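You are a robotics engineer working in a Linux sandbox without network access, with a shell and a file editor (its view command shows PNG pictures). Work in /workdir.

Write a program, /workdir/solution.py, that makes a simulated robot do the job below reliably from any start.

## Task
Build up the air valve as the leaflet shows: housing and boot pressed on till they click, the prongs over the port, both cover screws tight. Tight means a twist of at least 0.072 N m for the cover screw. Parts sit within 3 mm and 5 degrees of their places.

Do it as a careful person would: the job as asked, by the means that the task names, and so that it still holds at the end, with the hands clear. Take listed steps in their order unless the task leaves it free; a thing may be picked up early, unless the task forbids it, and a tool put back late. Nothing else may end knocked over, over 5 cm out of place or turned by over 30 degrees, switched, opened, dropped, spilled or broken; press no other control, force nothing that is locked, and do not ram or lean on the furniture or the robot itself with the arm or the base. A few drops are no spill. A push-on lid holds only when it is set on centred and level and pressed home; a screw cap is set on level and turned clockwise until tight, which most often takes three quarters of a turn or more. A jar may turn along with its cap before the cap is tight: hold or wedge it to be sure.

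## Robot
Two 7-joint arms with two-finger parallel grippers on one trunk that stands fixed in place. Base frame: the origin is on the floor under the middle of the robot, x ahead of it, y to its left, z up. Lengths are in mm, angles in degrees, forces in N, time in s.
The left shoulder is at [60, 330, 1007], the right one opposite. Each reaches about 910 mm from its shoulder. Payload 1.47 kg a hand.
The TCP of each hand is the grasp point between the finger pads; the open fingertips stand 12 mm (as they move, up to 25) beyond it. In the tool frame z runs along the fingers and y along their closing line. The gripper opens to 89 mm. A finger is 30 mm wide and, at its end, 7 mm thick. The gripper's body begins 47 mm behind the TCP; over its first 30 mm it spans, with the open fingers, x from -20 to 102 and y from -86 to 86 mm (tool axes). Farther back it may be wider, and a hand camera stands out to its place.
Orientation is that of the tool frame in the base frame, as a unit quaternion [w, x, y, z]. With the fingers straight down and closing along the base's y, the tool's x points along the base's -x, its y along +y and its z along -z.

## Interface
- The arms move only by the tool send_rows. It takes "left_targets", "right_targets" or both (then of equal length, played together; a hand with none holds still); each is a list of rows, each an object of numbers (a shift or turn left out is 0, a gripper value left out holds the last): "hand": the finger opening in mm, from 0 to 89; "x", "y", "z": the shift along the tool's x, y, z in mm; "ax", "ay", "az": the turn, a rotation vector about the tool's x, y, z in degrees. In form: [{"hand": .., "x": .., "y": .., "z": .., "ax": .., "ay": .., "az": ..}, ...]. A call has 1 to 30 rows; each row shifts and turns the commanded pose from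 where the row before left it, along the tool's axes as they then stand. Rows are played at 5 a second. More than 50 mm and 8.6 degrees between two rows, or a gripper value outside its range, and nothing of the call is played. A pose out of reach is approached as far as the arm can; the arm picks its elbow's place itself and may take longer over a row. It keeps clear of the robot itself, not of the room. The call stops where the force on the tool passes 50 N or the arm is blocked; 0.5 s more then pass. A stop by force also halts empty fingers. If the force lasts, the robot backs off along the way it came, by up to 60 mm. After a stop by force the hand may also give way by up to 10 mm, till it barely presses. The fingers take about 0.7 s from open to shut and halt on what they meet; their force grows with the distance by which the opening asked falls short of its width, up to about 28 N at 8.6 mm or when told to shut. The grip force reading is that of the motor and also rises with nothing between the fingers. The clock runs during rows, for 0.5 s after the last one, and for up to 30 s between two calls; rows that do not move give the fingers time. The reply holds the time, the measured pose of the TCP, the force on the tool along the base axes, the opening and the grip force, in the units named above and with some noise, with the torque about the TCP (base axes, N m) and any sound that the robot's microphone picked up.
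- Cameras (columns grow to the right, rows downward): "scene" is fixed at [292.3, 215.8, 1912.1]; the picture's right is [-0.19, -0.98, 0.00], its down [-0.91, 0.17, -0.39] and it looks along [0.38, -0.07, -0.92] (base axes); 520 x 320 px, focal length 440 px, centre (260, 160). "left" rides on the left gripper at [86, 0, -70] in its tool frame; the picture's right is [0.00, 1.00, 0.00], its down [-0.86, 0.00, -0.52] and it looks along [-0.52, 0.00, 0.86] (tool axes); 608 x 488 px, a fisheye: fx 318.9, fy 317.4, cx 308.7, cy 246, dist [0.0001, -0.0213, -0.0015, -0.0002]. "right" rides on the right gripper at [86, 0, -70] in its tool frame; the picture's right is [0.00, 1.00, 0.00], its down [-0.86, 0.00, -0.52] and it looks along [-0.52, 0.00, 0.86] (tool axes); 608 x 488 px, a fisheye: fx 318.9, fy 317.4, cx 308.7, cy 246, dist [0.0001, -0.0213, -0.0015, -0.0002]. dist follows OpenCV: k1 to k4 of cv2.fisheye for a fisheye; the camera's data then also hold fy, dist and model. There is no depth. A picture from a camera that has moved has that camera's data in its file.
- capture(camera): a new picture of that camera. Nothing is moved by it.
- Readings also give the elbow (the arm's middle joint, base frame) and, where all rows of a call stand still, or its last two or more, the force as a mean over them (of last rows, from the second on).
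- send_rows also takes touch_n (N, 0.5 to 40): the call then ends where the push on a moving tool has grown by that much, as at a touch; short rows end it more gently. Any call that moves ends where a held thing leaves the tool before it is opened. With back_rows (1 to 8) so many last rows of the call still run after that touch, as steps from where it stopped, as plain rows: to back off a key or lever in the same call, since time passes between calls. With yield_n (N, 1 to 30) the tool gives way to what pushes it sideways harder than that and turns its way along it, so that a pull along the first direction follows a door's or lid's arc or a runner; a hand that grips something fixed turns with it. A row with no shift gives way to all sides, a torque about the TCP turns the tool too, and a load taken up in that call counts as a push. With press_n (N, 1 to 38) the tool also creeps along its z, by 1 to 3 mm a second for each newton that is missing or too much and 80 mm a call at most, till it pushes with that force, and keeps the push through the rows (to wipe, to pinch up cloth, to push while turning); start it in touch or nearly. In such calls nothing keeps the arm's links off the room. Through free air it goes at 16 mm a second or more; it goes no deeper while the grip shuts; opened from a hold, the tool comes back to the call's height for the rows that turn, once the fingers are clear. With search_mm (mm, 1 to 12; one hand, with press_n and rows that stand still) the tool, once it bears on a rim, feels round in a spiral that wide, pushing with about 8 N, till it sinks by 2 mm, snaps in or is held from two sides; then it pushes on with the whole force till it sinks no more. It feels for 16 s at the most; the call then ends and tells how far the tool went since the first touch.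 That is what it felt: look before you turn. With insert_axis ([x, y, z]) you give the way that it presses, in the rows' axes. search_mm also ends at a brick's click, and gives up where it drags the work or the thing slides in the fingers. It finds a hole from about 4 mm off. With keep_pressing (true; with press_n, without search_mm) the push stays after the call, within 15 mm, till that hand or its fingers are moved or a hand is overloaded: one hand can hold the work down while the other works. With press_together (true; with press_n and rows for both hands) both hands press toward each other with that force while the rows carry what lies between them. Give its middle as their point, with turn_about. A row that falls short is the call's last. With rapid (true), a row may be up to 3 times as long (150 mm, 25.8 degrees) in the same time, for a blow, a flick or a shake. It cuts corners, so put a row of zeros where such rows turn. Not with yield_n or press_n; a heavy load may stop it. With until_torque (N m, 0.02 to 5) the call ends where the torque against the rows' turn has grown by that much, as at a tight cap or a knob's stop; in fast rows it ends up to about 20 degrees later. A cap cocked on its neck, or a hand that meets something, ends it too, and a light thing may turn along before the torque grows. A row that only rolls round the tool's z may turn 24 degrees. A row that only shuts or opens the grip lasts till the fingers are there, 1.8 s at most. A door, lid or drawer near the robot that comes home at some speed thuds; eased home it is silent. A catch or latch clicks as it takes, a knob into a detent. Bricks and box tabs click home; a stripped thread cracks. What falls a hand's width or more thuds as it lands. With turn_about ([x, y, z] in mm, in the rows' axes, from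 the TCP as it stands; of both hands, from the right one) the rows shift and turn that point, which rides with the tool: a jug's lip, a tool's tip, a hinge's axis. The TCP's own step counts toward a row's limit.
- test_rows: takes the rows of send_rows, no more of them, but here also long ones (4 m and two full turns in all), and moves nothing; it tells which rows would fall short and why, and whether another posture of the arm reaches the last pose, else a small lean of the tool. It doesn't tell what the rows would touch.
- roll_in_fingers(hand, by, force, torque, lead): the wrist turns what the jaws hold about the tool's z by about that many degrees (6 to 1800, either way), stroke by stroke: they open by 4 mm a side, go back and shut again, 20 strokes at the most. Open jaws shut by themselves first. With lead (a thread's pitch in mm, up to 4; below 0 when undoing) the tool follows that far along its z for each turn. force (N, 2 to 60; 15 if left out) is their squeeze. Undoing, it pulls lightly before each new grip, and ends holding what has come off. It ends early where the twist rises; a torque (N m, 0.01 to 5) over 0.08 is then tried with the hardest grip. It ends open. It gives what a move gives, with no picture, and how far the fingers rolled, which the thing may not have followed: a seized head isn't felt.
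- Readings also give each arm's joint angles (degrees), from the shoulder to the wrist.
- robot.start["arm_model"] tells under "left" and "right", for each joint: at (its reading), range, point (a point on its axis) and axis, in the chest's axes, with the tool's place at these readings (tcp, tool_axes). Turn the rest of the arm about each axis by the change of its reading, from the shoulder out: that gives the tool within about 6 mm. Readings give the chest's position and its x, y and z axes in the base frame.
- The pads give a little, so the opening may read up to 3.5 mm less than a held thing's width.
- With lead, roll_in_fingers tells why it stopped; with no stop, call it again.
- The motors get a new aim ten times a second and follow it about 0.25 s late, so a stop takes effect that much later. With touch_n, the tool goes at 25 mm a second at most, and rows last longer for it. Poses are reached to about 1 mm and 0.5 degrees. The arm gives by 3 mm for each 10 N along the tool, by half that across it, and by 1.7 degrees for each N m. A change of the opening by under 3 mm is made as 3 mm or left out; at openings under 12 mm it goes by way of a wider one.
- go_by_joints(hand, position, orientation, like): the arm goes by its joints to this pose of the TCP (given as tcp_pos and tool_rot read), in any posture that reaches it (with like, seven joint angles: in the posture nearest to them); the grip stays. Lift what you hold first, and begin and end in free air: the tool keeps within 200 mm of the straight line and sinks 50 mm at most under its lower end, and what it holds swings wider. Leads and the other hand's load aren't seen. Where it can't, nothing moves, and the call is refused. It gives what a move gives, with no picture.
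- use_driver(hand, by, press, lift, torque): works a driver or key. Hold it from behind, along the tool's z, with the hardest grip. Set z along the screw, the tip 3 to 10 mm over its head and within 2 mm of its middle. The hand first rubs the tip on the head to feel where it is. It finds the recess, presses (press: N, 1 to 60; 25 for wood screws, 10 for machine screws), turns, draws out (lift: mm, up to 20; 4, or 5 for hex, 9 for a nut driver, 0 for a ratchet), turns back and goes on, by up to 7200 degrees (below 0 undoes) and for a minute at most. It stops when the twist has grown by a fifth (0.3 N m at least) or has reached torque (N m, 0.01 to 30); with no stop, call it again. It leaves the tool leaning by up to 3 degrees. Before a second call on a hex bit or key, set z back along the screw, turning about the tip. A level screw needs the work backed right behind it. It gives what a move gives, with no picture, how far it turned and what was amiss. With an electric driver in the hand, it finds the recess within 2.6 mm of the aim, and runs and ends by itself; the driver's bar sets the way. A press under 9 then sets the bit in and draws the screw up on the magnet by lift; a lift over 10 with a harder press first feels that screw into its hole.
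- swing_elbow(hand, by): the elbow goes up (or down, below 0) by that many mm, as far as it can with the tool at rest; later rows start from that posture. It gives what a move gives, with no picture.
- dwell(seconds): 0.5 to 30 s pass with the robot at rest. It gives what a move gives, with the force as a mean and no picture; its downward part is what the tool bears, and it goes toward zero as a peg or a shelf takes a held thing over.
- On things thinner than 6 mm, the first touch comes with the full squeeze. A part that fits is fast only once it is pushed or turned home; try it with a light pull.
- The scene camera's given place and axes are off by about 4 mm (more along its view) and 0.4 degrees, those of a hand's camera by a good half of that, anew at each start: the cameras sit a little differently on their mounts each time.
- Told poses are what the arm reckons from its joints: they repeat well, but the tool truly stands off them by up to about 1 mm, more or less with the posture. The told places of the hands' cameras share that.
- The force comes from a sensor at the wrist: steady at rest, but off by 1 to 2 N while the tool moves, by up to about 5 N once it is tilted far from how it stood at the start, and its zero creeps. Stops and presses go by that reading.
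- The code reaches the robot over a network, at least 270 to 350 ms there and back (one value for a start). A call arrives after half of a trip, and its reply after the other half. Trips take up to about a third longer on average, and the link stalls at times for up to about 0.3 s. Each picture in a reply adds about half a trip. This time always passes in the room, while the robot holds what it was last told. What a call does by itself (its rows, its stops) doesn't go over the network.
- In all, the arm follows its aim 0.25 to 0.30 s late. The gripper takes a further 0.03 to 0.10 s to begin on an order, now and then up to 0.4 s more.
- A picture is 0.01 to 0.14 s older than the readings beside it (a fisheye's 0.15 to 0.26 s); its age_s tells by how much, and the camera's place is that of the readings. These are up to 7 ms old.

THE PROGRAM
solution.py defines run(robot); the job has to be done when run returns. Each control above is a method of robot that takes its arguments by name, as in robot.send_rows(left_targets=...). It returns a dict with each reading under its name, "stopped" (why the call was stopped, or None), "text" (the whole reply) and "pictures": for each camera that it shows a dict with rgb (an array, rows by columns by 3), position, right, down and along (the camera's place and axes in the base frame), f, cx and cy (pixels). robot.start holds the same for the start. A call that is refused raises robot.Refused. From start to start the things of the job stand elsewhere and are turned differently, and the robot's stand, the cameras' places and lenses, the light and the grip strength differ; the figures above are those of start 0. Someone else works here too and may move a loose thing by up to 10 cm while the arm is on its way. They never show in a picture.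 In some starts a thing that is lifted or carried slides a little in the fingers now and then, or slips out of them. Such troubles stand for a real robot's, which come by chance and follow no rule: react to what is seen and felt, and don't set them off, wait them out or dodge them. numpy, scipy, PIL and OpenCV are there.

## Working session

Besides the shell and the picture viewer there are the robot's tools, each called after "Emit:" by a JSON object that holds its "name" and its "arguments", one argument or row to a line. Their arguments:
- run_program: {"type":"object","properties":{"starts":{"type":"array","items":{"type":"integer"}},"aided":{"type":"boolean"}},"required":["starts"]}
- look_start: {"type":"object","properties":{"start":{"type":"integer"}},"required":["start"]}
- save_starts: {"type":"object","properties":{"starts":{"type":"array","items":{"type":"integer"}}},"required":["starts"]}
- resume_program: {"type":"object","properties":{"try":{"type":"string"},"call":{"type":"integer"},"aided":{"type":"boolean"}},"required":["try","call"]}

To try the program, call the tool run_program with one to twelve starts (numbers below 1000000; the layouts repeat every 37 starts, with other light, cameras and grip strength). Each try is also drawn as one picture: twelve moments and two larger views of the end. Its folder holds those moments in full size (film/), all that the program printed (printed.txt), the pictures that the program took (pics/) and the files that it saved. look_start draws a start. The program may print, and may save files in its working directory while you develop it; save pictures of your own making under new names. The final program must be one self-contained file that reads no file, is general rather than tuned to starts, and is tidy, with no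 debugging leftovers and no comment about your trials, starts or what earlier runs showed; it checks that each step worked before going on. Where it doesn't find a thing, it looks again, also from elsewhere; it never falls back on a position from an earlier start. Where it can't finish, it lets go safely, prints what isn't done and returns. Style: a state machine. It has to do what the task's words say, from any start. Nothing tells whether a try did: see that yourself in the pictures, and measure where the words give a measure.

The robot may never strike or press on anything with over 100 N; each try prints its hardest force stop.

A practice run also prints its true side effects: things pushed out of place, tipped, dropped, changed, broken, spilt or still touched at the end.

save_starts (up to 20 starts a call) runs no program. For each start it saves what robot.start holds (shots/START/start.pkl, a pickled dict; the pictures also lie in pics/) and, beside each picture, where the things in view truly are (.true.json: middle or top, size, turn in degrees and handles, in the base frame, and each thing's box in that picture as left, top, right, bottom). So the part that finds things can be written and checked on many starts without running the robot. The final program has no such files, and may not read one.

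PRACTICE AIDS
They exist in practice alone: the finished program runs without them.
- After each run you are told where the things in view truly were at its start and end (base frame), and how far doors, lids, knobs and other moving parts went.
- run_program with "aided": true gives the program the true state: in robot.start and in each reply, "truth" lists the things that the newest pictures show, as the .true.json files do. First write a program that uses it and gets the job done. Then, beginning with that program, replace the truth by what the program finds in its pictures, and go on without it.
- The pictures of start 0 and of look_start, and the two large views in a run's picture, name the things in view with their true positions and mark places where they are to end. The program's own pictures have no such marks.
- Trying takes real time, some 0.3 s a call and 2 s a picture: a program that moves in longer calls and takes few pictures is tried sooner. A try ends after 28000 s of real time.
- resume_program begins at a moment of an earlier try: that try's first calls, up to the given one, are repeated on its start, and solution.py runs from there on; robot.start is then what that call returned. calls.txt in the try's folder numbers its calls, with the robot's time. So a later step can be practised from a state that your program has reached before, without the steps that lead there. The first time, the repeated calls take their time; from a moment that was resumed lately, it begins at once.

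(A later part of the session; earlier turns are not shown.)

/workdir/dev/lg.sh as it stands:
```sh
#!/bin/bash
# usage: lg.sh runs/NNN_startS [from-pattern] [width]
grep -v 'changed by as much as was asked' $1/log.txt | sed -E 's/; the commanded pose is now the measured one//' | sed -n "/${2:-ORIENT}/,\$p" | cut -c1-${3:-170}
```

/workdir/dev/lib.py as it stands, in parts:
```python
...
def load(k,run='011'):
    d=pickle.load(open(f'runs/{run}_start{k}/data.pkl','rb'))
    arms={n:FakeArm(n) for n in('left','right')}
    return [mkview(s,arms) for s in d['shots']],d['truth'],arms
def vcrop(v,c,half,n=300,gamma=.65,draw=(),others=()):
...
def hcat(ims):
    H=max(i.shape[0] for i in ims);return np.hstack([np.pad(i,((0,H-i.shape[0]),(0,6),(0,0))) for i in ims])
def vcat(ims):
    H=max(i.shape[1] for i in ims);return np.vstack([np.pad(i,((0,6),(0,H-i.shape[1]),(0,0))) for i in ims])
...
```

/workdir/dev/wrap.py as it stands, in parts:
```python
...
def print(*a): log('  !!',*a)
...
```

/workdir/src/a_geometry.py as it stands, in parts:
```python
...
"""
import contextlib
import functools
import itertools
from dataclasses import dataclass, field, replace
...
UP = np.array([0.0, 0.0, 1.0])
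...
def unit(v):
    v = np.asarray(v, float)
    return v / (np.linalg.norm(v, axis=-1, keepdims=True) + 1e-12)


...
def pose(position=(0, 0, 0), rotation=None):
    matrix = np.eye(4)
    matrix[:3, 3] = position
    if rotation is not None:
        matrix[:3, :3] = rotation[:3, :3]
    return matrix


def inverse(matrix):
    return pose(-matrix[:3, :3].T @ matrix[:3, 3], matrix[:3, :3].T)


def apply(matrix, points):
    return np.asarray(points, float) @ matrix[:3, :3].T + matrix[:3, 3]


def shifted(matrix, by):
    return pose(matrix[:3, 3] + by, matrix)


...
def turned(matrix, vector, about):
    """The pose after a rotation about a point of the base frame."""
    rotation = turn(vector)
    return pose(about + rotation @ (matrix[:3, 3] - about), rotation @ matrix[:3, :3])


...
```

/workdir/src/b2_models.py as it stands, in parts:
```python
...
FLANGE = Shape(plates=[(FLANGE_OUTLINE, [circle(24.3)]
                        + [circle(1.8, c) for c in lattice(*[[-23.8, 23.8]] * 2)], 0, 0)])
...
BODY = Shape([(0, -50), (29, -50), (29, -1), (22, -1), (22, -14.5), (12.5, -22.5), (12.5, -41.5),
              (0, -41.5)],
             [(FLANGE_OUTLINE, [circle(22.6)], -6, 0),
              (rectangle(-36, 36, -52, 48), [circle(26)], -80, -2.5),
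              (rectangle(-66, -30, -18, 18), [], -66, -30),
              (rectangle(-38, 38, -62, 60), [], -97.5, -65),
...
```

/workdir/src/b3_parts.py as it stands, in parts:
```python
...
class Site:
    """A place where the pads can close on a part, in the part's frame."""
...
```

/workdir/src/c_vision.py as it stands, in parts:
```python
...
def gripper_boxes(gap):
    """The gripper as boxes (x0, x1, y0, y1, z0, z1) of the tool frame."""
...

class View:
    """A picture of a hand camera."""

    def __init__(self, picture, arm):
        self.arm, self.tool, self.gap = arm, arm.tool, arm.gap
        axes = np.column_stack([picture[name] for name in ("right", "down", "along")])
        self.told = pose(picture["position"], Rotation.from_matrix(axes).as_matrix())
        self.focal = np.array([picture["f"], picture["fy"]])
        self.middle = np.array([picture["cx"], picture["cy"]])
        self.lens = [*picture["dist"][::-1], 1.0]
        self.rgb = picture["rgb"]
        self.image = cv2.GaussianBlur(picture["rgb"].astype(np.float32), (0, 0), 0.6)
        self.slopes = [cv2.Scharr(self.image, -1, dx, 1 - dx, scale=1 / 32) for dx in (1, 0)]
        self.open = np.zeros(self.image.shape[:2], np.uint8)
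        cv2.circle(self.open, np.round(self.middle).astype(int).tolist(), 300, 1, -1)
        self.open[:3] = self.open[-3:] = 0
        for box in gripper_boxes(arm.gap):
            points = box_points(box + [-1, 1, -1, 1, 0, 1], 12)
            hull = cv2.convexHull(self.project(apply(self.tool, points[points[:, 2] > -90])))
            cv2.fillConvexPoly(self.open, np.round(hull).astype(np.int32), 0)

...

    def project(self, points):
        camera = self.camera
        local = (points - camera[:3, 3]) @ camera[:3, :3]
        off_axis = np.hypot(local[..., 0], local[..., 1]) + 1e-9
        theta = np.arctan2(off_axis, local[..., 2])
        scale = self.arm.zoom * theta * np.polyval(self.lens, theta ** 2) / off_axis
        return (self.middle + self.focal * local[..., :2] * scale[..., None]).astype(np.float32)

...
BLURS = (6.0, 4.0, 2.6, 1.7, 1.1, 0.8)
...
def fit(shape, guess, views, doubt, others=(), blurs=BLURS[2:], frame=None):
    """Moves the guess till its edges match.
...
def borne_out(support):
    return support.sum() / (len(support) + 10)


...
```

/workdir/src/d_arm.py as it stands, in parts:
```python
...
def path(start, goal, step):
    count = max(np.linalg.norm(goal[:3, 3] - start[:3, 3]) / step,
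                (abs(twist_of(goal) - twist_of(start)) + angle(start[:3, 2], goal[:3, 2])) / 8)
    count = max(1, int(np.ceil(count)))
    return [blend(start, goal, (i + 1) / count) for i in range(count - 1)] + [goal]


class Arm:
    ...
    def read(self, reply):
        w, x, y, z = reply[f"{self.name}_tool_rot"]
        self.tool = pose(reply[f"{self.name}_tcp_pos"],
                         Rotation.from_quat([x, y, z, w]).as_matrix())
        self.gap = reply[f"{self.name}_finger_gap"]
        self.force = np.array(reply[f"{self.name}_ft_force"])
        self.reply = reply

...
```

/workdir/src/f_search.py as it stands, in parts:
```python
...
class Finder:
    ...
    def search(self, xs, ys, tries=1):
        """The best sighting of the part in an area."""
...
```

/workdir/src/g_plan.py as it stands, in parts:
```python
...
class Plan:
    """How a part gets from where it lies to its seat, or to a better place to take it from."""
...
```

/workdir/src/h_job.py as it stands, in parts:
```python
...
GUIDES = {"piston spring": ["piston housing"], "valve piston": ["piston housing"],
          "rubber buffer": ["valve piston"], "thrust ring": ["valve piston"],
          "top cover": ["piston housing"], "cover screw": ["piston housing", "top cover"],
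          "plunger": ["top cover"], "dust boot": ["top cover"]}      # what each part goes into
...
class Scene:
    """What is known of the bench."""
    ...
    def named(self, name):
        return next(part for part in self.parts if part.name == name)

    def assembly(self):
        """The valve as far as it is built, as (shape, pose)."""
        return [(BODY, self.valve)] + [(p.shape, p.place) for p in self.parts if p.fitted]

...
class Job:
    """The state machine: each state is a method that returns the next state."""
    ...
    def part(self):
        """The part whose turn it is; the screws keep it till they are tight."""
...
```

```bash
cd /workdir; grep -A14 "\[769\]" runs/032_start12/log.txt | cut -c1-230 | grep -v "send_rows: stopped in row . (" | head -8;  dev/lg.sh runs/032_start13 'LOCATE rubber buffer' | grep -v examine | head -52;  for s in 12 35; do dev/lg.sh runs/032_start$s 'PICK rubber buffer' | sed '/VERIFY/q'; done; dev/lg.sh runs/032_start12 'does not get tight'
```

```text
     [769] roll_in_fingers: fingers rolled: 301.0 | strokes: 5 | stopped: the twist at the wrist rose to the torque asked for
   feel True tool-goal [ 0.1 -0.1  5.3] F [0.  0.1 0.4] gap 14.3
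   feel True tool-goal [0.3 0.3 5.7] F [-0.1  0.1  0.4] gap 16.1
     [784] roll_in_fingers: fingers rolled: 2.0 | strokes: 2 | stopped: the twist at the wrist rose to the torque asked for
   feel True tool-goal [0.4 0.4 5.4] F [0.1 0.2 0.4] gap 15.7
   feel True tool-goal [-0.4  0.1  5.7] F [0.  0.2 0.3] gap 16.1
     [802] roll_in_fingers: fingers rolled: 2.0 | strokes: 2 | stopped: the twist at the wrist rose to the torque asked for
   feel True tool-goal [-0.3  0.1  5.3] F [ 0.  -0.2  0.9] gap 15.7
#33 LOCATE rubber buffer call 288 t 568
   at [  28.5 -391.8  -12. ] tilt 0.0 TRUE-me [-0.4 -0.2  0.5] tilt 0/0
#34 PICK rubber buffer call 294 t 579
   seat(r s0 tau0 pt0 tw-70>30 o10 c0.2)
   refine 1 f1.34 s1.00 d [-0.2 -0.1 -0. ]
   refine 3 f1.35 s1.05 d [-0.1 -0.  -0. ]
   feel False tool-goal [-0.2  0.6 -0.7] F [-0.5  0.4  0.3] gap 42.8
   in hand gap 32.4 d [-0.9 -0.1  1.7] [ 0.1 -0.5  0. ] TRUE-me [ 0.  -1.   1.4] tilt 0/1
#35 AIM rubber buffer call 304 t 594
   in hand gap 32.4 d [-0.1  0.1  0.2] [0. 0. 0.] TRUE-me [1.5 0.  2. ] tilt 0/0
#36 SEAT rubber buffer call 307 t 601
   feel True tool-goal [ 0.4  0.3 21.5] F [-0.6  0.7  0.6] gap 32.4
   feel True tool-goal [-0.2  0.2 21.6] F [-0.8  0.4  0.5] gap 32.4
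   feel True tool-goal [ 0.6  0.2 20.6] F [-0.6  0.3  0.7] gap 32.4
   feel True tool-goal [-0.3 -0.  21.1] F [-0.5  0.5  0.8] gap 32.4
   feel True tool-goal [ 0.3  0.6 20.9] F [-0.5  0.6  0.5] gap 32.4
   feel True tool-goal [ 0.1 -0.  20.7] F [-0.4  0.2  0.6] gap 32.4
   feel True tool-goal [ 0.2  0.5 21.3] F [-0.5  0.8  0.8] gap 32.4
   feel True tool-goal [ 0.2  0.  21.8] F [-0.7  0.4  0.6] gap 32.4
   feel True tool-goal [ 0.7  0.1 20.5] F [-0.4  0.7 -0.3] gap 32.4
   feel True tool-goal [-0.  -0.4 21.5] F [-0.5  0.4  0.5] gap 32.4
   feel True tool-goal [-0.2  0.8 21. ] F [-0.7  0.5  0.3] gap 32.4
   feel True tool-goal [ 0.8 -0.3 20.7] F [-0.1  0.3  0.5] gap 32.4
   feel True tool-goal [ 0.2  0.  22. ] F [-0.7  0.6  0.6] gap 32.4
   feel True tool-goal [ 0.3  0.5 22.8] F [-0.6  0.5  0.9] gap 32.4
   feel True tool-goal [ 1.2 -0.3 20.9] F [-0.3  0.7  0.6] gap 32.4
   feel True tool-goal [-0.5  0.6 22.7] F [-0.6  0.6  0.8] gap 32.4
   feel True tool-goal [ 1.   0.5 21.7] F [-0.4  0.9  0.1] gap 32.4
   feel True tool-goal [ 0.1  0.2 22. ] F [-0.5  0.4  0.7] gap 32.4
   feel True tool-goal [ 0. -0. 23.] F [-0.6  0.5  0.7] gap 32.4
  !! SEAT: the rubber buffer would not go in
#37 RECOVER rubber buffer call 414 t 747
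#38 PUT_DOWN rubber buffer call 415 t 748
   in hand gap 32.4 d [-0.5  0.1 -0.2] [ 0.  -0.5  0. ] TRUE-me [0.8 0.8 1.4] tilt 1/0
   feel True tool-goal [ 1.  -0.1  2. ] F [-0.5  0.5  0.1] gap 32.4
#39 LOCATE rubber buffer call 422 t 761
   at [-152.2   18.1  -12. ] tilt 0.0 TRUE-me [ 0.3 -0.1  0.5] tilt 0/0
#40 PICK rubber buffer call 431 t 778
   seat(l s0 tau0 pt0 tw-52>-35 o10 c0.1)
   refine 1 f1.04 s1.04 d [-0.4  0.2 -0. ]
   refine 1 f1.04 s1.04 d [-0.4  0.2 -0. ]
   feel False tool-goal [ 0.1  0.3 -0.9] F [-0.8  0.   0.1] gap 43.2
   in hand gap 32.4 d [-0.3 -0.   0. ] [ 0.  -0.1  0. ] TRUE-me [ 0.5 -0.3  0.6] tilt 0/0
#41 AIM rubber buffer call 445 t 805
   in hand gap 32.4 d [-1.6  0.2  2.1] [-0.1 -1.3 -0. ] TRUE-me [ 2.1 -1.   2.6] tilt 0/1
   in hand gap 32.4 d [-0.3 -0.1  0. ] [-0.  -0.1 -0. ] TRUE-me [ 2.1 -0.9  2.8] tilt 2/0
#42 SEAT rubber buffer call 451 t 813
   feel True tool-goal [-0.1 -0.  20.8] F [-0.5 -0.2 -0.4] gap 32.4
   feel True tool-goal [-0.   0.1 20.7] F [-1.2  0.   0. ] gap 32.4
   feel True tool-goal [ 0.4 -0.2 19.8] F [-1.1  0.1  0.4] gap 32.4
   feel True tool-goal [-0.3 -0.1 20.1] F [-1.2 -0.2  0.4] gap 32.4
   feel True tool-goal [ 0.4  0.3 19.9] F [-1.3  0.1  0.6] gap 32.4
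#42 PICK rubber buffer call 340 t 638
   seat(r s0 tau0 pt0 tw-6>35 o10 c0.0)
   refine 1 f1.37 s1.11 d [-0.1 -0.5 -0. ]
   refine 3 f1.24 s0.95 d [-0.  -0.3  0. ]
   feel False tool-goal [ 0.2  0.2 -0.6] F [-0.1  0.1 -0.2] gap 43.0
   in hand gap 32.5 d [-0.2  0.3 -0. ] [0.  0.1 0. ] TRUE-me [ 0.6 -1.1 -0.1] tilt 0/1
#43 AIM rubber buffer call 350 t 654
   in hand gap 32.5 d [-0.   0.1  0.1] [0.  0.2 0. ] TRUE-me [ 0.6 -0.5 -0.3] tilt 1/0
#44 SEAT rubber buffer call 353 t 659
   feel True tool-goal [-0.1  0.2 22. ] F [ 0.   0.  -0.7] gap 32.5
   feel True tool-goal [-0.8  0.2 21.9] F [-0.3  0.1 -0.7] gap 32.5
   feel True tool-goal [ 0.1  0.1 21.9] F [ 0.1  0.  -0.5] gap 32.5
   feel True tool-goal [ 0.1 -0.4 22.3] F [-0.2  0.3 -0.2] gap 32.5
   feel True tool-goal [-0.4  0.4 22.6] F [ 0.   0.2 -0.7] gap 32.5
   feel True tool-goal [ 0.6 -0.4 22.2] F [-0.2  0.3 -0.5] gap 32.5
   feel True tool-goal [-0.3  0.7 21.9] F [-0.3  0.3 -0.8] gap 32.5
   feel True tool-goal [ 0.   0.3 23.2] F [-0.1 -0.1 -0.1] gap 32.5
   feel True tool-goal [ 0.  -0.3 22.7] F [ 0.2  0.8 -0.3] gap 32.5
   feel True tool-goal [ 0.5 -0.2 22.4] F [ 0.  -0.1  0. ] gap 32.5
   feel True tool-goal [-0.8  0.1 22.5] F [-0.1  0.4 -0.9] gap 32.5
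   feel True tool-goal [0.3 0.  2.2] F [ 0.1 -0.1  0.2] gap 33.9
#45 VERIFY rubber buffer call 416 t 745
#34 PICK rubber buffer call 289 t 552
   seat(r s0 tau0 pt0 tw13>35 o10 c0.0)
   refine 1 f1.34 s1.10 d [-0.4 -0.4 -0. ]
   refine 3 f1.21 s1.13 d [-0.1 -0.2  0.1]
   feel False tool-goal [-0.5  0.4  0.1] F [-0.4  0.6  0. ] gap 42.3
   in hand gap 31.5 d [-0.3  0.1  0.1] [ 0.  -0.1 -0. ] TRUE-me [-0.7  0.6  0.7] tilt 0/0
#35 AIM rubber buffer call 299 t 570
   in hand gap 31.5 d [-0.2  0.1  0.1] [ 0.1  0.  -0. ] TRUE-me [ 0.1  0.5 -0.2] tilt 0/0
#36 SEAT rubber buffer call 302 t 575
   feel True tool-goal [ 0.1 -0.1 22.1] F [-0.3  0.3  0.1] gap 31.5
   feel True tool-goal [-0.2  0.1 22.1] F [ 0.   0.4 -0.2] gap 31.5
   feel True tool-goal [ 0.6 -0.  22.2] F [-0.3  0.6  0.6] gap 31.5
   feel True tool-goal [-0.4  0.1 22.7] F [-0.4  0.6  0.2] gap 31.5
   feel True tool-goal [ 0.3  0.5 21.8] F [0.1 0.9 0.6] gap 32.4
   feel True tool-goal [-0.   0.2 22.8] F [-0.1  0.6  0.7] gap 32.9
   feel True tool-goal [-0.  -0.   2.1] F [-0.1  0.5  0.9] gap 32.9
#37 VERIFY rubber buffer call 338 t 627
  !! TIGHTEN: a screw does not get tight
#100 RECOVER cover screw call 827 t 1650
#101 TIGHTEN cover screw call 829 t 1653
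   feel True tool-goal [-0.1  0.3  5.4] F [-0.1  0.1  0.5] gap 16.1
     [834] roll_in_fingers: fingers rolled: 2.0 | strokes: 2 | stopped: it turns too hard, or the strokes slip, at about 0.01 N m
  !! TIGHTEN: a screw could not be turned: it turns too hard, or the strokes slip, at about 0.01 N m
#102 RECOVER cover screw call 834 t 1670
#103 FINISH cover screw call 836 t 1673
  !! Not done: fit the plunger, fit the dust boot, tighten a cover screw, tighten a cover screw
END t 1676.7 calls 837
```

```bash
cd /workdir; for s in 12 13 35; do echo "== $s"; dev/lg.sh runs/032_start$s | sed '/LOCATE cover screw/q' | grep -E "calibrate|valve \[|SEAT|feel True|press|VERIFY|fit d|   at .*TRUE|!!" | awk '/SEAT/{printf "\n%s %s:",$3,$4;next} /VERIFY/{v=1;next} /feel True/{sub(/.*tool-goal/,"");sub(/F.*/,"");printf "%s",$0;next} /fit d/{printf "%s",$0;next} /   at /{if(v){sub(/.*TRUE-me/," T");printf "%s",$0};v=0;next} {printf " %s",$0}' | sed -E 's/ +/ /g' | cut -c1-260; echo; done
```

```text
== 12
 calibrate d [-2.4 -2.1 0. ] 0.55 valve [600.3 29.8 849.5] 0.06 [(array([ 1.2, -0.9, -0.5]), array([-0.1, 0.2, 0.1])), (array([ 0.2, 0.4, -0.6]), array([-0.2, 0. , -0.1]))]
inlet spring: [ 0.4 0.3 12.3] fit d [ 0.4 -0.8 -0.3] tilt 0.4 q 0.44 230 T [0.2 0.1 0.6] tilt 0/0 [0.3 1.1 3.4] 
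inlet poppet: [0.2 0.2 2.6] fit d [0.9 0.1 1.2] tilt 1.3 q 0.45 250 T [-0.4 0.5 -1.4] tilt 0/1
fibre gasket: [0.4 0. 4.5] fit d [ 0.5 -0.3 -0. ] tilt 0.2 q 0.68 610 T [-0.8 0.5 0.3] tilt 0/0
piston housing: [0.4 0.6 3. ] [ 0.3 -0.2 6.4] press 20 True z 916.0 [-6.3 3.1 20.1] fit d [ 0.4 -0.6 -0.5] tilt 0.2 q 0.66 1280 fit d [ 0.3 -0.5 -0.5] tilt 0.0 q 0.66 1281 T [-0.6 0.8 -0.2] tilt 0/0 yaw -90.0/0.1 [0.8 0. 3.1] 
piston spring: [ 0.4 -0.2 8.9] fit d [-2.6 -0.9 -0.9] tilt 4.9 q 0.52 286 T [0.6 1.1 0.8] tilt 0/5
valve piston: [-0.6 -0.1 1.7] fit d [0.1 0. 0.4] tilt 0.7 q 0.71 368 T [-0.4 0.8 -0.1] tilt 0/1
rubber buffer: [-0.1 0.2 22. ] [-0.8 0.2 21.9] [ 0.1 0.1 21.9] [ 0.1 -0.4 22.3] [-0.4 0.4 22.6] [ 0.6 -0.4 22.2] [-0.3 0.7 21.9] [ 0. 0.3 23.2] [ 0. -0.3 22.7] [ 0.5 -0.2 22.4] [-0.8 0.1 22.5] [0.3 0. 2.2] fit d [-1.1 0.9 -0.1] tilt 0.9 q 0.64 208 T [ 0.9 -0.1
thrust ring: [0. 0.3 2.1] fit d [-0.4 0.2 -0.3] tilt 3.5 q 0.63 224 T [ 0.1 -0.2 0.1] tilt 0/3
top cover: [-0.2 0.4 2. ] fit d [-1. -0. -0.4] tilt 0.7 q 0.49 716 fit d [-0.9 -0.1 -0.3] tilt 0.0 q 0.48 716 T [-0.6 -0.2 1.2] tilt 0/0 yaw -91.0/-0.6

== 13
 calibrate d [-0.6 -2.8 -0.1] 0.69 valve [599.9 -20. 849.4] 0.16 [(array([ 2. , 3.5, -0.3]), array([-0.1, 0.1, -0. ])), (array([ 2.4, -1.1, 1.4]), array([-0. , 0.2, 0. ]))]
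inlet spring: [-0.2 -0. 11.8] fit d [-0.8 -1.1 -1. ] tilt 1.7 q 0.52 251 T [ 0.6 -0.2 1.4] tilt 0/2
inlet poppet: [ 1. -0.5 2.5] fit d [ 0.1 -0.5 -0.5] tilt 0.6 q 0.52 250 T [0.2 0.6 0.4] tilt 0/1
fibre gasket: [ 0.9 -0.3 4.4] fit d [ 0.3 -0.6 -0.4] tilt 0.5 q 0.66 640 T [-0.3 0.7 0.8] tilt 0/1
piston housing: [-0.5 0.4 1.8] [0.5 0.1 5.8] press 20 True z 918.1 [-5.8 -3.3 24.5] fit d [ 0.3 0. -1. ] tilt 0.1 q 0.69 1300 fit d [ 0.3 0.1 -0.9] tilt 0.0 q 0.69 1303 T [-0.3 -0.1 0.3] tilt 0/0 yaw -90.0/0.4
piston spring: [-0.5 0.1 26.3] [ 0.9 0.1 32.9] [ 0.3 -0.2 8.3] fit d [ 2.4 0.7 -0.9] tilt 4.6 q 0.56 272 T [-1.3 -0.4 0.8] tilt 0/5
valve piston: [-0.3 -0.1 2.3] fit d [0.1 0.4 0.1] tilt 0.3 q 0.76 358 T [-0.4 0.5 0.3] tilt 0/0
rubber buffer: [ 0.4 0.3 21.5] [-0.2 0.2 21.6] [ 0.6 0.2 20.6] [-0.3 -0. 21.1] [ 0.3 0.6 20.9] [ 0.1 -0. 20.7] [ 0.2 0.5 21.3] [ 0.2 0. 21.8] [ 0.7 0.1 20.5] [-0. -0.4 21.5] [-0.2 0.8 21. ] [ 0.8 -0.3 20.7] [ 0.2 0. 22. ] [ 0.3 0.5 22.8] [ 1.2 -0.3 20.9] [-0.5
the rubber: [ 1. -0.1 2. ] 
rubber buffer: [-0.1 -0. 20.8] [-0. 0.1 20.7] [ 0.4 -0.2 19.8] [-0.3 -0.1 20.1] [ 0.4 0.3 19.9] [-0. -0.2 19.2] [ 0.1 -0.2 20.2] [-0. 0.2 21.4] [ 0.6 -0.3 20.4] [-0.1 -0.7 19.8] [ 0.1 0.5 20.6] [ 0.6 -0.3 18.7] [-0.2 -0.6 20.8] [-0.1 0.4 21.7] [ 0.9 0.2 19.4] 
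thrust ring: [0.7 0.2 2.4] fit d [ 0.7 0.1 -0.2] tilt 0.9 q 0.7 222 T [-0.3 0.4 0.1] tilt 0/1
top cover: [ 0.2 -0.2 2.2] fit d [ 0.3 -0.7 -0. ] tilt 0.7 q 0.5 703 fit d [ 0.5 -0.8 0.1] tilt 0.0 q 0.49 702 T [-0.7 0.6 0.9] tilt 0/0 yaw -90.0/-0.4

== 35
 calibrate d [-1.8 -0.3 0.2] 0.61 valve [600. 30.6 849.7] 0.11 [(array([-2.6, 1.9, 0.7]), array([0. , 0. , 0.1])), (array([-0.4, -0.4, 0.9]), array([-0.1, 0.1, 0.1]))]
inlet spring: [ 0.1 0.4 12.4] fit d [-1.8 1.3 -0.6] tilt 4.6 q 0.47 226 T [ 0.7 -0.4 0.7] tilt 0/5
inlet poppet: [ 0. 0.3 15.8] [0.2 0. 5.2] fit d [ 0.5 -0.8 0.7] tilt 0.7 q 0.55 251 T [-0.4 0.2 -1.2] tilt 0/1
fibre gasket: [ 0.1 -0.4 3.6] fit d [ 0.2 -0.3 -0.6] tilt 1.4 q 0.59 636 T [-0.2 -0.3 0.7] tilt 0/1
piston housing: [0. 0.2 3.2] [ 0.4 -0.3 5.2] press 20 True z 917.2 [-7.9 3.8 20.5] fit d [ 0.1 0.1 -0.9] tilt 0.5 q 0.65 1286 fit d [-0.2 -0.1 -0.9] tilt 0.0 q 0.64 1284 T [ 0.2 -0.5 0. ] tilt 0/0 yaw -90.0/0.1
piston spring: [-0.3 0.8 9.1] fit d [-1.4 1.7 -0.6] tilt 3.3 q 0.49 279 T [ 1.2 -1.4 0.3] tilt 0/3
valve piston: [-0.2 0. 1.5] fit d [ 0. 0.5 -0.6] tilt 0.4 q 0.69 331 T [ 0.1 -0.1 0.8] tilt 0/0
rubber buffer: [ 0.1 -0.1 22.1] [-0.2 0.1 22.1] [ 0.6 -0. 22.2] [-0.4 0.1 22.7] [ 0.3 0.5 21.8] [-0. 0.2 22.8] [-0. -0. 2.1] fit d [ 0.6 -0.7 0.4] tilt 0.9 q 0.76 223 T [-0.6 0.4 -0.1] tilt 0/1
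thrust ring: [ 1. -0.2 7.3] [ 0.2 -0.1 7.6] [ 0.1 -0.5 2.2] fit d [ 0. -0. 0.7] tilt 1.5 q 0.7 239 T [-0.8 -0.3 -1. ] tilt 0/1
top cover: [0.3 0.5 2.4] fit d [0.2 0.6 0.7] tilt 0.2 q 0.53 714 fit d [0.2 0.6 0.7] tilt 0.0 q 0.53 714 T [-0.9 -0.1 -0. ] tilt 0/0 yaw -90.0/0.1
```

```bash
cd /workdir; cat > dev/truths.py <<'EOF'
import pickle,sys,numpy as np
for run in sys.argv[2:]:
    d=pickle.load(open(f'runs/{run}/data.pkl','rb'));valve=d['states'][-1]['scene']['valve'][:3,3];print('==',run,valve.round(1))
    for name in sys.argv[1].split(','):
        seq=[]
        for s in d['shots']:
            for t in s['truth']:
                if t['name']==name and np.hypot(*(t['centre'][:2]-valve[:2]))<60:
                    k=(tuple(int(v) for v in np.round(t['centre']-valve.round())),t['tilt'])
                    if not seq or seq[-1][0]!=k: seq.append([k,s['state'],s['state']])
                    seq[-1][2]=s['state']
        print(' ',name,' '.join(f"{k[0]}t{k[1]}@{a}-{b}".replace(' ','') for k,a,b in seq[-7:]))
EOF
python3 dev/truths.py "inlet spring,inlet poppet,fibre gasket,piston spring,valve piston,thrust ring,cover screw" 032_start3 032_start12 032_start13 032_start35
```

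```text
== 032_start3 [650.2  80.2 848.5]
  inlet spring (-1,0,24)t0@4-4 (0,0,-25)t0@6-96
  inlet poppet (-1,0,26)t1@9-9 (0,0,-6)t0@11-96
  fibre gasket (0,1,14)t1@14-14 (0,0,3)t0@16-96
  piston spring (0,1,78)t1@26-26 (0,0,11)t0@28-96
  valve piston (1,0,85)t2@31-31 (0,0,40)t0@33-40 (1,0,40)t0@42-96
  thrust ring (3,0,74)t1@48-48 (1,0,57)t0@50-96
  cover screw 
== 032_start12 [600.3  29.8 849.5]
  inlet spring (0,-1,23)t0@4-4 (1,-1,-27)t0@6-91 (1,0,-27)t0@93-96 (1,-1,-27)t0@98-98
  inlet poppet (1,0,27)t0@9-9 (0,0,27)t0@13-13 (1,0,-8)t0@15-91 (2,0,-8)t0@93-98
  fibre gasket (0,1,12)t0@18-18 (0,0,1)t0@20-91 (1,0,1)t0@93-98
  piston spring (0,-1,76)t0@33-33 (0,0,9)t0@35-91 (1,0,9)t0@93-98
  valve piston (1,0,82)t1@38-38 (0,0,38)t0@40-43 (0,-1,38)t0@45-91 (1,0,38)t0@93-98
  thrust ring (0,-2,72)t0@48-48 (0,-1,55)t0@50-91 (1,-1,55)t0@93-98
  cover screw (3,48,71)t4@91-91 (2,46,55)t0@93-94 (2,-47,74)t2@96-96 (2,46,55)t0@98-98 (3,-47,55)t0@98-98 (2,46,55)t0@98-98 (3,-47,55)t0@98-98
== 032_start13 [599.9 -20.  849.4]
  inlet spring (1,0,24)t0@4-4 (0,-1,-26)t0@6-9 (0,0,-26)t0@11-95
  inlet poppet (0,-1,27)t4@9-9 (0,0,-7)t0@11-35 (1,0,-7)t0@38-95
  fibre gasket (0,0,14)t0@14-14 (0,0,2)t0@16-19 (1,0,2)t0@22-95
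  piston spring (-1,1,77)t1@25-25 (1,0,76)t1@25-25 (0,0,10)t0@27-95
  valve piston (1,0,83)t1@30-30 (0,1,39)t0@32-35 (1,1,39)t0@38-95
  thrust ring (1,0,73)t1@46-46 (1,1,56)t0@48-95
  cover screw (3,47,74)t3@56-56 (2,47,56)t0@58-95
== 032_start35 [600.   30.6 849.7]
  inlet spring (0,-1,23)t0@4-4 (0,0,-27)t0@6-9 (0,-1,-27)t0@11-58 (0,-2,-27)t0@60-84
  inlet poppet (1,0,26)t0@9-9 (-1,-1,25)t7@9-9 (0,-1,-8)t0@11-58 (0,-2,-8)t0@60-84
  fibre gasket (0,-1,13)t0@14-14 (0,-1,1)t0@16-19 (1,-1,1)t0@22-58 (0,-1,1)t0@60-84
  piston spring (1,-1,76)t0@25-25 (0,-1,9)t0@27-84
  valve piston (1,-2,82)t1@30-30 (0,0,38)t0@32-58 (0,-1,38)t0@60-84
  thrust ring (0,1,73)t1@40-40 (-1,0,55)t0@42-84
  cover screw 
```

```bash
cd /workdir; for s in 12 13 35; do echo "== $s"; dev/lg.sh runs/032_start$s | grep -E "^#.*(PICK|AIM|PUT)|in hand" | awk '/^#/{h=$2" "$4;next}{sub(/ *in hand gap/,"");print h,$0}' | sed -E 's/ +/ /g; s/TRUE-me/T/' | python3 -c "
import sys,re,numpy as np
for l in sys.stdin:
    v=[np.array(x.split(),float) for x in re.findall(r'\[([^\]]*)\]',l)];m=re.search(r'tilt (\d+)/(\d+)',l)
    if len(v)<3 or np.linalg.norm(v[0])>1.2 or np.linalg.norm(v[2])>2 or abs(int(m[1])-int(m[2]))>2: print(l.strip())
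"; done; dev/lg.sh runs/032_start35 'LOCATE cover screw' | grep -v examine | head -14; python3 - <<'EOF'
import pickle,numpy as np
d=pickle.load(open('/workdir/runs/032_start35/data.pkl','rb'))
print([(s['n'],s['name']) for s in d['shots']][:3]);import os;print(sorted(os.listdir('/workdir/runs/032_start35/pics'))[6:14])
EOF
```

```text
== 12
AIM poppet 11.9 d [ 5.8 -0.2 -0.9] [ 0.3 25.5 -0. ] T [-3.7 -3.6 -1.2] tilt 0/25
PUT_DOWN poppet 11.9 d [-4.8 0.2 0.5] [ -0.2 -21.7 0. ] T [-0.4 -1.7 0.6] tilt 26/22
PUT_DOWN screw 9.1 d [1.3 0.3 2.5] [-0. 28.2 -0.1] T [ 0.3 -2.5 3.1] tilt 81/52
PICK screw 17.8 d [0.2 0.3 0.1] [-0. 0. 0.] T [ 0.3 -1.1 -0. ] tilt 80/87
PUT_DOWN screw 17.8 d [0. 0.4 1.4] [-0.3 0.1 0.2] T [-0.6 -0.9 1.9] tilt 93/100
AIM screw 9.1 d [0.3 0.2 0.4] [-0. -0.1 0.1] T [ 0.3 2.7 -1.8] tilt 4/0
== 13
AIM poppet 12.1 d [0.2 0. 0.1] [-0. 0. -0.] T [-0.4 -0.6 0.6] tilt 4/0
PICK buffer 32.4 d [-0.9 -0.1 1.7] [ 0.1 -0.5 0. ] T [ 0. -1. 1.4] tilt 0/1
AIM buffer 32.4 d [-0.1 0.1 0.2] [0. 0. 0.] T [1.5 0. 2. ] tilt 0/0
AIM buffer 32.4 d [-1.6 0.2 2.1] [-0.1 -1.3 -0. ] T [ 2.1 -1. 2.6] tilt 0/1
AIM buffer 32.4 d [-0.3 -0.1 0. ] [-0. -0.1 -0. ] T [ 2.1 -0.9 2.8] tilt 2/0
AIM screw 8.8 d [0.1 0.1 0.1] [-0. 0. 0.1] T [-0.1 0.6 0.5] tilt 3/0
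== 35
AIM poppet 11.5 d [ 1.6 0.1 -1.1] [-0.1 6.6 -0. ] T [-0.8 -0.7 -1.8] tilt 0/7
AIM poppet 11.5 d [-0.3 0. -0.1] [-0. -0.1 -0. ] T [-1. -0.4 -0.7] tilt 7/0
#48 LOCATE cover screw call 420 t 758
   at [124.4  -5.1  -9.9] tilt 77.3 TRUE-me [-1.1  0.4 -1. ] tilt 80/77
#49 PICK cover screw call 426 t 770
  !! PICK: no way was found to take the cover screw
#50 RECOVER cover screw call 426 t 770
#51 LOCATE cover screw call 428 t 777
   at [124.4  -5.7  -9.9] tilt 76.7 TRUE-me [-1.1  0.1 -1.1] tilt 80/77
#52 PICK cover screw call 434 t 785
  !! PICK: no way was found to take the cover screw
#53 RECOVER cover screw call 434 t 785
#54 LOCATE cover screw call 436 t 791
   at [124.3  -5.4  -9.7] tilt 77.2 TRUE-me [-0.9  0.4 -1.3] tilt 80/77
#55 PICK cover screw call 445 t 806
  !! PICK: no way was found to take the cover screw
[(5, 'orient'), (9, 'orient'), (13, 'orient')]
['006_left.json', '006_left.png', '012_right.json', '012_right.png', '017_left.json', '017_left.png', '021_left.json', '021_left.png']
```

```bash
cd /workdir; head -14 runs/032_start35/calls.txt; tail -2 runs/032_start35/calls.txt; tail -1 runs/032_start35/log.txt; ls runs/032_start35/pics/*.png | tail -2; python3 - <<'EOF'
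import pickle,numpy as np,glob
d=pickle.load(open('/workdir/runs/032_start35/data.pkl','rb'))
print(len(d['shots']),len(glob.glob('/workdir/runs/032_start35/pics/*.png')),d['shots'][-1]['n'])
EOF
```

```text
1 3.4 s go_by_joints
2 6.9 s go_by_joints
3 9.7 s send_rows
4 10.7 s send_rows
5 11.0 s capture
6 15.1 s send_rows
7 18.7 s send_rows
8 20.6 s send_rows
9 20.9 s capture
10 23.9 s send_rows
11 29.1 s send_rows
12 30.2 s send_rows
13 30.6 s capture
14 34.2 s send_rows
564 1081.9 s send_rows
565 1086.9 s send_rows
END t 1086.9 calls 565
runs/032_start35/pics/612_left.png
runs/032_start35/pics/615_left.png
120 123 562
```

```bash
cd /workdir; cat >> dev/lib.py <<'EOF'
def load_run(run):
    """states and views of a run made with the dev wrapper"""
    d=pickle.load(open(f'runs/{run}/data.pkl','rb'));pngs=sorted(glob.glob(f'runs/{run}/pics/*.png'),key=lambda f:int(os.path.basename(f).split('_')[0]))[-len(d['shots']):]
    for s,f in zip(d['shots'],pngs): s['png']=f
    return d
class FR:
    start=pickle.load(open('shots/0/start.pkl','rb'));Refused=RuntimeError
def job_at(d,i):
    st=d['states'][i];job=Job(FR)
    for a,m in zip(job.arms,st['arms']): a.mount,a.zoom,a.aim=m;a.tool=a.aim
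    job.arm=job.arms[st['arm']=='right']
    if st['scene']:
        sc=job.scene=Scene(st['scene']['valve']);sc.cloth=st['scene']['cloth']
        for t,x in zip(sc.things,st['scene']['things']): t.__dict__.update(x)
        job.tight=[sc.parts[i] for i in st['scene']['tight']]
    if st['plan']: job.plan=Plan(**dict(st['plan'],arm=job.arms[st['plan']['arm']=='right'],site=Site(**{k:v for k,v in st['plan']['site'].items() if k in Site.__dataclass_fields__})))
    return job
def view_of(job,s):
    a=job.arms[s['hand']=='right'];a.tool,a.gap=s['tool'],s['gap'];v=View(dict(s['pic'],rgb=cv2.imread(s['png'])[...,::-1].copy()),a);v.truth=s['truth'];return v
def true_of(s,name,near):
    ts=[t for t in s['truth'] if t['name']==name];return min(ts,key=lambda t:np.linalg.norm(t['centre']-near)) if ts else None
EOF
cat > /tmp/a.py <<'EOF'
exec(open('/workdir/dev/lib.py').read())
ims=[]
for run,name,st in (('032_start12','inlet poppet','aim'),('032_start12','cover screw','put_down'),('032_start12','cover screw','aim'),('032_start13','rubber buffer','aim'),('032_start13','inlet spring','aim'),('032_start13','valve piston','aim')):
    d=load_run(run)
    for s in d['shots']:
        if s['hold'] is None or s['name']!=st: continue
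        job=job_at(d,s['state'])
        if job.part.name!=name: continue
        v=view_of(job,s);p=v.tool@s['hold'];sh=job.part.shape
        ims.append(vcrop(v,apply(p,sh.centre),sh.radius*1.3+14,300,draw=[(sh,p)]));break
cv2.imwrite('v/a.png',vcat([hcat(ims[:3]),hcat(ims[3:])]))
EOF
python3 /tmp/a.py
```

```text
(no output)
```

View /workdir/v/a.png

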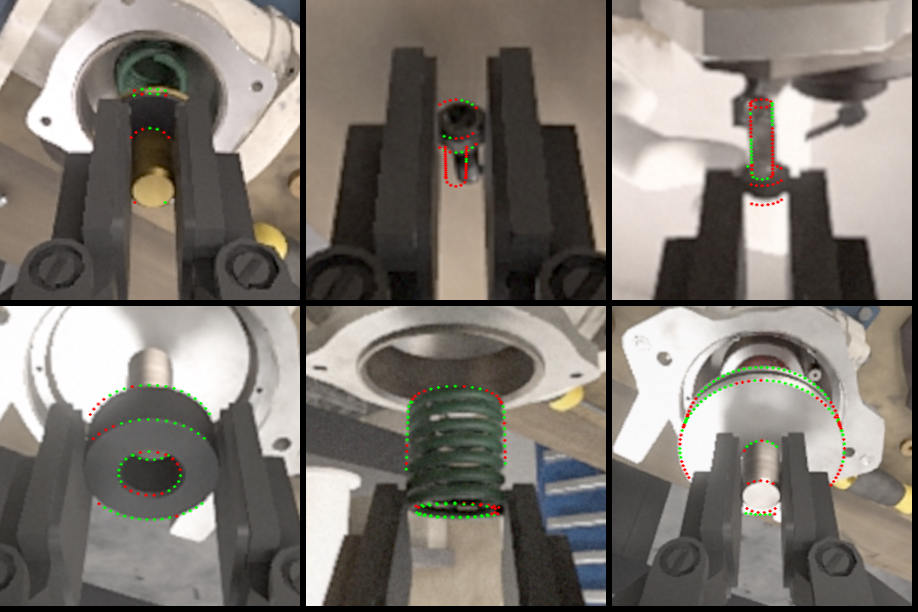

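```bash
cd /workdir; python3 - <<'EOF'
exec(open('/dev/stdin').read()) if 0 else None
def sub(path, a, b):
    s=open(path).read(); assert s.count(a)>=1, (path,a); open(path,'w').write(s.replace(a,b,1))
open('dev/ed.py','w').write('''def sub(path, a, b):
    path=path if '/' in path else __import__('glob').glob(f'/workdir/src/{path}*')[0]
    s=open(path).read(); assert s.count(a)==1, (path,s.count(a),a); open(path,'w').write(s.replace(a,b,1))
def between(path, a, b, new):
    path=path if '/' in path else __import__('glob').glob(f'/workdir/src/{path}*')[0]
    s=open(path).read(); i=s.index(a); j=s.index(b,i+1) if b else len(s); open(path,'w').write(s[:i]+new+s[j:])
''')
exec(open('dev/ed.py').read())
sub('c_','''class View:
''','''class Gripper:
    """The gripper as a thing that can hide others."""

    def __init__(self, gap):
        self.boxes = gripper_boxes(gap)

    def hides(self, points, eye):
        low, high = ((self.boxes[:, None, k::2] - points) / (eye - points + 1e-9) for k in (0, 1))
        enter, leave = np.minimum(low, high).max(-1), np.maximum(low, high).min(-1)
        return ((enter < leave) & (leave > 0) & (enter < 1)).any(0)


class View:
''')
sub('c_','''        self.open[:3] = self.open[-3:] = 0
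''','''        self.open[:3] = self.open[-3:] = 0
        self.whole = self.open.copy()
''')
sub('c_','''    def project(self, points):''','''    def with_fingers(self):
        """The same view with the fingers not masked out."""
        view = copy.copy(self)
        view.open = self.whole
        return view

    def project(self, points):''')
sub('a_','import contextlib\n','import contextlib\nimport copy\n')
EOF
cat > dev/t_hand.py <<'EOF'
exec(open('/workdir/dev/lib.py').read())
def cases(runs):
    for run in runs:
        d=load_run(run);last={}
        for s in d['shots']:
            if s['hold'] is None: continue
            job=job_at(d,s['state'])
            if s['name']=='pick': last=s['hold']
            yield run,d,s,job,last
def candidates(shape,hold,view):
    skin = apply(hold, shape.skin)
    pads = gripper_boxes(view.gap)[0]
    distance = np.linalg.norm(np.maximum(np.maximum(pads[::2] - skin, skin - pads[1::2]), 0), axis=1)
    contact = apply(view.tool, skin[distance < distance.min() + 1].mean(0) * [1, 0, 1])
    place, closing = view.tool @ hold, view.tool[:3, 1]
    upward = unit(UP - closing * closing[2])
    frame = pose(contact, np.column_stack([np.cross(closing, upward), closing, upward]))
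    V=[view.with_fingers()];O=[(Gripper(view.gap),view.tool)]
    out=[(0,0,*fit(shape, place, V, (0.4, 0.3, 0.3, 3, 0.5, 3), O, BLURS[3:],frame))]
    for slide, swung in itertools.product((0, 4, 9), (0, -12, 12, -25, 25)):
        guess = shifted(turned(place, swung * closing, contact), -slide * upward)
        out.append((slide,swung,*fit(shape, guess, V, (0.15, 0.3, 3, 3, 5, 3), O, frame=frame)))
    return out,frame
if __name__=='__main__':
  R=[];rng=np.random.default_rng(0)
  for run,d,s,job,hold in cases(sys.argv[2:]):
    sh=job.part.shape;v=view_of(job,s);p=v.tool@hold;t=true_of(s,job.part.name,apply(p,sh.centre))
    C,frame=candidates(sh,hold,v)
    sl,sw=rng.choice([0,3,6,10]),rng.choice([-18,-8,0,8,18]);sl=sl or (0 if sw else 4)
    q=turned(shifted(p,sl*frame[:3,2]),sw*frame[:3,1],frame[:3,3])
    C2,_=candidates(sh,inverse(v.tool)@q,v)
    f=lambda C:[(a,b,pl,su.sum(),len(su)) for a,b,pl,su in C]
    R.append(dict(run=run,name=job.part.name,state=s['name'],p=p,q=q,t=t,C=f(C),C2=f(C2),sl=sl,sw=sw,centre=sh.centre,h=sh.height,frame=frame))
  pickle.dump(R,open(sys.argv[1],'wb'))
EOF
export OMP_NUM_THREADS=1; time (python3 dev/t_hand.py /tmp/h1.pkl 032_start3 032_start12 & python3 dev/t_hand.py /tmp/h2.pkl 032_start13 032_start35; wait)
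cat > /tmp/b.py <<'EOF'
exec(open('/workdir/dev/lib.py').read())
R=pickle.load(open('/tmp/h1.pkl','rb'))+pickle.load(open('/tmp/h2.pkl','rb'))
def dist(r,a,b): return np.linalg.norm((apply(a,[[0,0,0],[0,0,r['h']]])-apply(b,[[0,0,0],[0,0,r['h']]])),axis=1).max()
sc=lambda c:c[3]/(c[4]+10)
for name in dict.fromkeys(r['name'] for r in R):
    o='';o2=''
    for r in R:
        if r['name']!=name: continue
        k=r['C'][0];far=[c for c in r['C'][1:] if dist(r,c[2],k[2])>1.5];b=max(far,key=sc)
        o+=f" {sc(k):.2f}/{sc(b):.2f}"
        k2=r['C2'][0];b=max(r['C2'][1:],key=sc);o2+=f" {sc(k2):.2f}/{sc(b):.2f}({dist(r,b[2],k[2]):.0f})"
    print(name,'N',k[4]);print('  real',o);print('  synth',o2)
E=np.array([[r['t']['centre']-apply(x,r['centre']) for x in(r['p'],r['C'][0][2])] for r in R if r['t']]);print(len(E),np.sqrt((E**2).mean(0)).round(2))
EOF
python3 /tmp/b.py
```

```text
inlet spring N 132
  real  0.40/0.47 0.47/0.45 0.58/0.52 0.47/0.43 0.47/0.51 0.52/0.51 0.57/0.57 0.48/0.49
  synth  0.21/0.46(2) 0.14/0.46(3) 0.44/0.60(1) 0.48/0.49(1) 0.30/0.55(3) 0.23/0.52(3) 0.29/0.58(1) 0.32/0.49(1)
inlet poppet N 47
  real  0.51/0.54 0.55/0.55 0.46/0.48 0.37/0.45 0.48/0.50 0.54/0.58 0.62/0.59 0.50/0.49 0.45/0.46 0.33/0.35 0.45/0.48 0.55/0.56
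  synth  0.13/0.53(3) 0.15/0.56(2) 0.17/0.49(3) 0.19/0.47(2) 0.41/0.52(2) 0.34/0.60(2) 0.50/0.65(1) 0.12/0.50(1) 0.19/0.46(2) 0.30/0.44(4) 0.47/0.50(1) 0.26/0.58(2)
fibre gasket N 273
  real  0.56/0.30 0.58/0.40 0.58/0.34 0.62/0.47 0.67/0.37 0.68/0.47 0.54/0.30 0.58/0.42
  synth  0.13/0.59(0) 0.10/0.59(1) 0.10/0.58(1) 0.21/0.62(1) 0.19/0.67(0) 0.15/0.57(2) 0.12/0.56(1) 0.31/0.58(1)
piston housing N 440
  real  0.63/0.33 0.60/0.28 0.62/0.27 0.61/0.28 0.61/0.30 0.57/0.31 0.62/0.28 0.60/0.27
  synth  0.17/0.62(0) 0.11/0.47(1) 0.11/0.26(3) 0.24/0.61(0) 0.17/0.61(0) 0.13/0.56(1) 0.20/0.31(5) 0.16/0.60(0)
piston spring N 167
  real  0.47/0.45 0.36/0.44 0.59/0.57 0.57/0.50 0.44/0.49 0.44/0.48 0.46/0.45 0.48/0.45 0.58/0.59 0.50/0.46 0.48/0.45
  synth  0.26/0.49(2) 0.18/0.41(4) 0.19/0.60(3) 0.23/0.58(1) 0.21/0.49(1) 0.26/0.45(2) 0.26/0.45(1) 0.25/0.47(2) 0.31/0.59(3) 0.24/0.51(0) 0.39/0.48(0)
valve piston N 171
  real  0.52/0.63 0.45/0.47 0.62/0.58 0.43/0.44 0.56/0.55 0.45/0.47 0.61/0.57 0.47/0.41
  synth  0.19/0.62(3) 0.17/0.49(3) 0.34/0.63(0) 0.22/0.46(2) 0.14/0.60(1) 0.23/0.47(2) 0.44/0.63(1) 0.24/0.51(1)
rubber buffer N 90
  real  0.33/0.35 0.30/0.36 0.44/0.32 0.48/0.33 0.41/0.37 0.40/0.50 0.52/0.38 0.44/0.40 0.38/0.39 0.42/0.36 0.49/0.34 0.48/0.33
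  synth  0.11/0.40(1) 0.26/0.34(5) 0.25/0.48(1) 0.25/0.49(0) 0.18/0.49(1) 0.15/0.62(4) 0.24/0.48(2) 0.21/0.42(1) 0.15/0.45(1) 0.28/0.43(1) 0.14/0.50(0) 0.18/0.47(0)
thrust ring N 122
  real  0.60/0.43 0.51/0.57 0.64/0.43 0.56/0.41 0.66/0.42 0.64/0.34 0.62/0.42 0.61/0.34
  synth  0.11/0.57(2) 0.26/0.53(6) 0.13/0.67(2) 0.20/0.57(1) 0.25/0.68(1) 0.30/0.60(1) 0.24/0.64(0) 0.37/0.60(1)
top cover N 297
  real  0.42/0.31 0.43/0.33 0.54/0.33 0.52/0.44 0.50/0.37 0.52/0.37 0.52/0.33 0.51/0.31
  synth  0.22/0.42(0) 0.29/0.42(1) 0.26/0.55(0) 0.17/0.52(0) 0.26/0.50(1) 0.33/0.51(1) 0.16/0.51(0) 0.27/0.47(1)
cover screw N 105
  real  0.39/0.42 0.49/0.54 0.41/0.48 0.26/0.36 0.36/0.39 0.29/0.34 0.41/0.45 0.37/0.44 0.31/0.36 0.33/0.38
  synth  0.32/0.39(3) 0.27/0.54(7) 0.28/0.48(1) 0.04/0.37(1) 0.31/0.38(4) 0.30/0.35(2) 0.28/0.45(3) 0.32/0.42(3) 0.26/0.37(3) 0.28/0.38(2)
93 [[0.63 0.64 0.6 ]
 [0.65 0.57 0.66]]
real	1m8.144s
user	2m9.965s
sys	0m0.555s
```

```bash
cd /workdir; cat > /tmp/c.py <<'EOF'
exec(open('/workdir/dev/t_hand.py').read().split("if __name__")[0])
R=[]
for run,d,s,job,hold in cases(['032_start3','032_start12','032_start13','032_start35']):
    if s['name']!='aim': continue
    sc=job.scene;part=job.part;sh=part.shape;v=view_of(job,s);p=v.tool@hold;t=true_of(s,part.name,apply(p,sh.centre))
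    closing = v.tool[:3, 1];upward = unit(UP - closing * closing[2]);frame = pose(apply(v.tool,[0,0,20]), np.column_stack([np.cross(closing, upward), closing, upward]))
    p2,_=fit(sh,p,[v.with_fingers()],(0.4, 0.3, 0.3, 3, 0.5, 3),[(Gripper(v.gap),v.tool)],BLURS[3:],frame)
    if part.name in GUIDES:
        g=sc.named(GUIDES[part.name][-1]);gs,gp=g.shape,g.place;tg=true_of(s,g.name,gp[:3,3])['centre']
    else: gs,gp=FLANGE,sc.valve;tg=np.round((sc.valve[:3,3]+[0,0,0])/[50,10,1])*[50,10,1]
    O=[(sh,p2)]+[x for x in sc.assembly() if x[0] is not gs and not(gs is FLANGE and x[0] is BODY)]
    g2,q=fit(gs,gp,[v],(1.2,1.2,0.5,.02,.02,.3),O,BLURS[2:])
    out=unit(np.cross(closing,UP));ax=np.array([out,closing]);c=gs.centre if gs is not FLANGE else np.zeros(3)
    e=lambda a,b:ax@((t['centre']-tg)-(apply(a,sh.centre)-apply(b,c)))
    R.append((part.name,e(p,gp),e(p2,gp),e(p2,g2),borne_out(q),len(q),(g2-gp)[:3,3]))
for name in dict.fromkeys(r[0] for r in R):
    X=[r for r in R if r[0]==name];print(f'{name:15s}',[np.sqrt(np.mean([r[i]**2 for r in X],0)).round(1).tolist() for i in(1,2,3)],'q',np.round([r[4] for r in X],2),X[0][5])
print([np.sqrt(np.mean([r[i]**2 for r in R],0)).round(2).tolist() for i in(1,2,3)])
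for r in R:
    if r[0]=='cover screw': print(r[1:])
EOF
python3 /tmp/c.py
```

```text
Traceback (most recent call last):
  File "/tmp/c.py", line 15, in <module>
    R.append((part.name,e(p,gp),e(p2,gp),e(p2,g2),borne_out(q),len(q),(g2-gp)[:3,3]))
                        ~^^^^^^
  File "/tmp/c.py", line 14, in <lambda>
    e=lambda a,b:ax@((t['centre']-tg)-(apply(a,sh.centre)-apply(b,c)))
                      ~~~~~~~~~~~^~~
TypeError: unsupported operand type(s) for -: 'list' and 'list'
```

```bash
cd /workdir; sed -i "s/(t\['centre'\]-tg)/np.subtract(t['centre'],tg)/" /tmp/c.py; python3 /tmp/c.py
```

```text
inlet spring    [[0.4, 0.5], [0.4, 0.3], [0.4, 0.4]] q [0.64 0.62 0.72 0.49] 190
inlet poppet    [[0.7, 0.7], [0.7, 0.6], [0.7, 0.4]] q [0.58 0.62 0.65 0.63 0.62 0.72] 159
fibre gasket    [[0.7, 0.6], [0.6, 0.4], [0.8, 0.2]] q [0.53 0.55 0.58 0.52] 162
piston housing  [[0.2, 0.8], [0.3, 0.5], [0.3, 0.5]] q [0.37 0.43 0.39 0.35] 46
piston spring   [[0.5, 0.2], [0.6, 0.5], [0.5, 0.3]] q [0.64 0.64 0.68 0.64 0.6 ] 477
valve piston    [[0.7, 0.4], [0.7, 0.4], [0.7, 0.4]] q [0.63 0.63 0.62 0.61] 385
rubber buffer   [[0.6, 1.1], [0.4, 1.3], [0.8, 1.1]] q [0.61 0.75 0.74 0.66 0.65 0.74] 119
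thrust ring     [[0.7, 0.7], [0.5, 0.7], [0.8, 0.3]] q [0.67 0.68 0.62 0.61] 70
top cover       [[0.9, 0.8], [0.9, 1.0], [1.0, 0.9]] q [0.66 0.5  0.5  0.49] 121
cover screw     [[1.5, 1.8], [1.9, 1.2], [2.6, 0.3]] q [0.35 0.4  0.46] 79
[[0.72, 0.83], [0.76, 0.75], [0.96, 0.57]]
(array([-2.57, -0.65]), array([-3.11, -0.53]), array([-4.22, -0.18]), np.float64(0.3460684792383163), 79, array([0.79, 0.85, 0.32]))
(array([-0.4 ,  2.95]), array([-0.78,  1.96]), array([1.21, 0.5 ]), np.float64(0.3974436298787607), 76, array([ 0.48,  2.43, -0.76]))
(array([0.53, 0.63]), array([0.27, 0.44]), array([0.53, 0.14]), np.float64(0.4566113002139447), 64, array([-0.06, -0.39, -0.04]))
```

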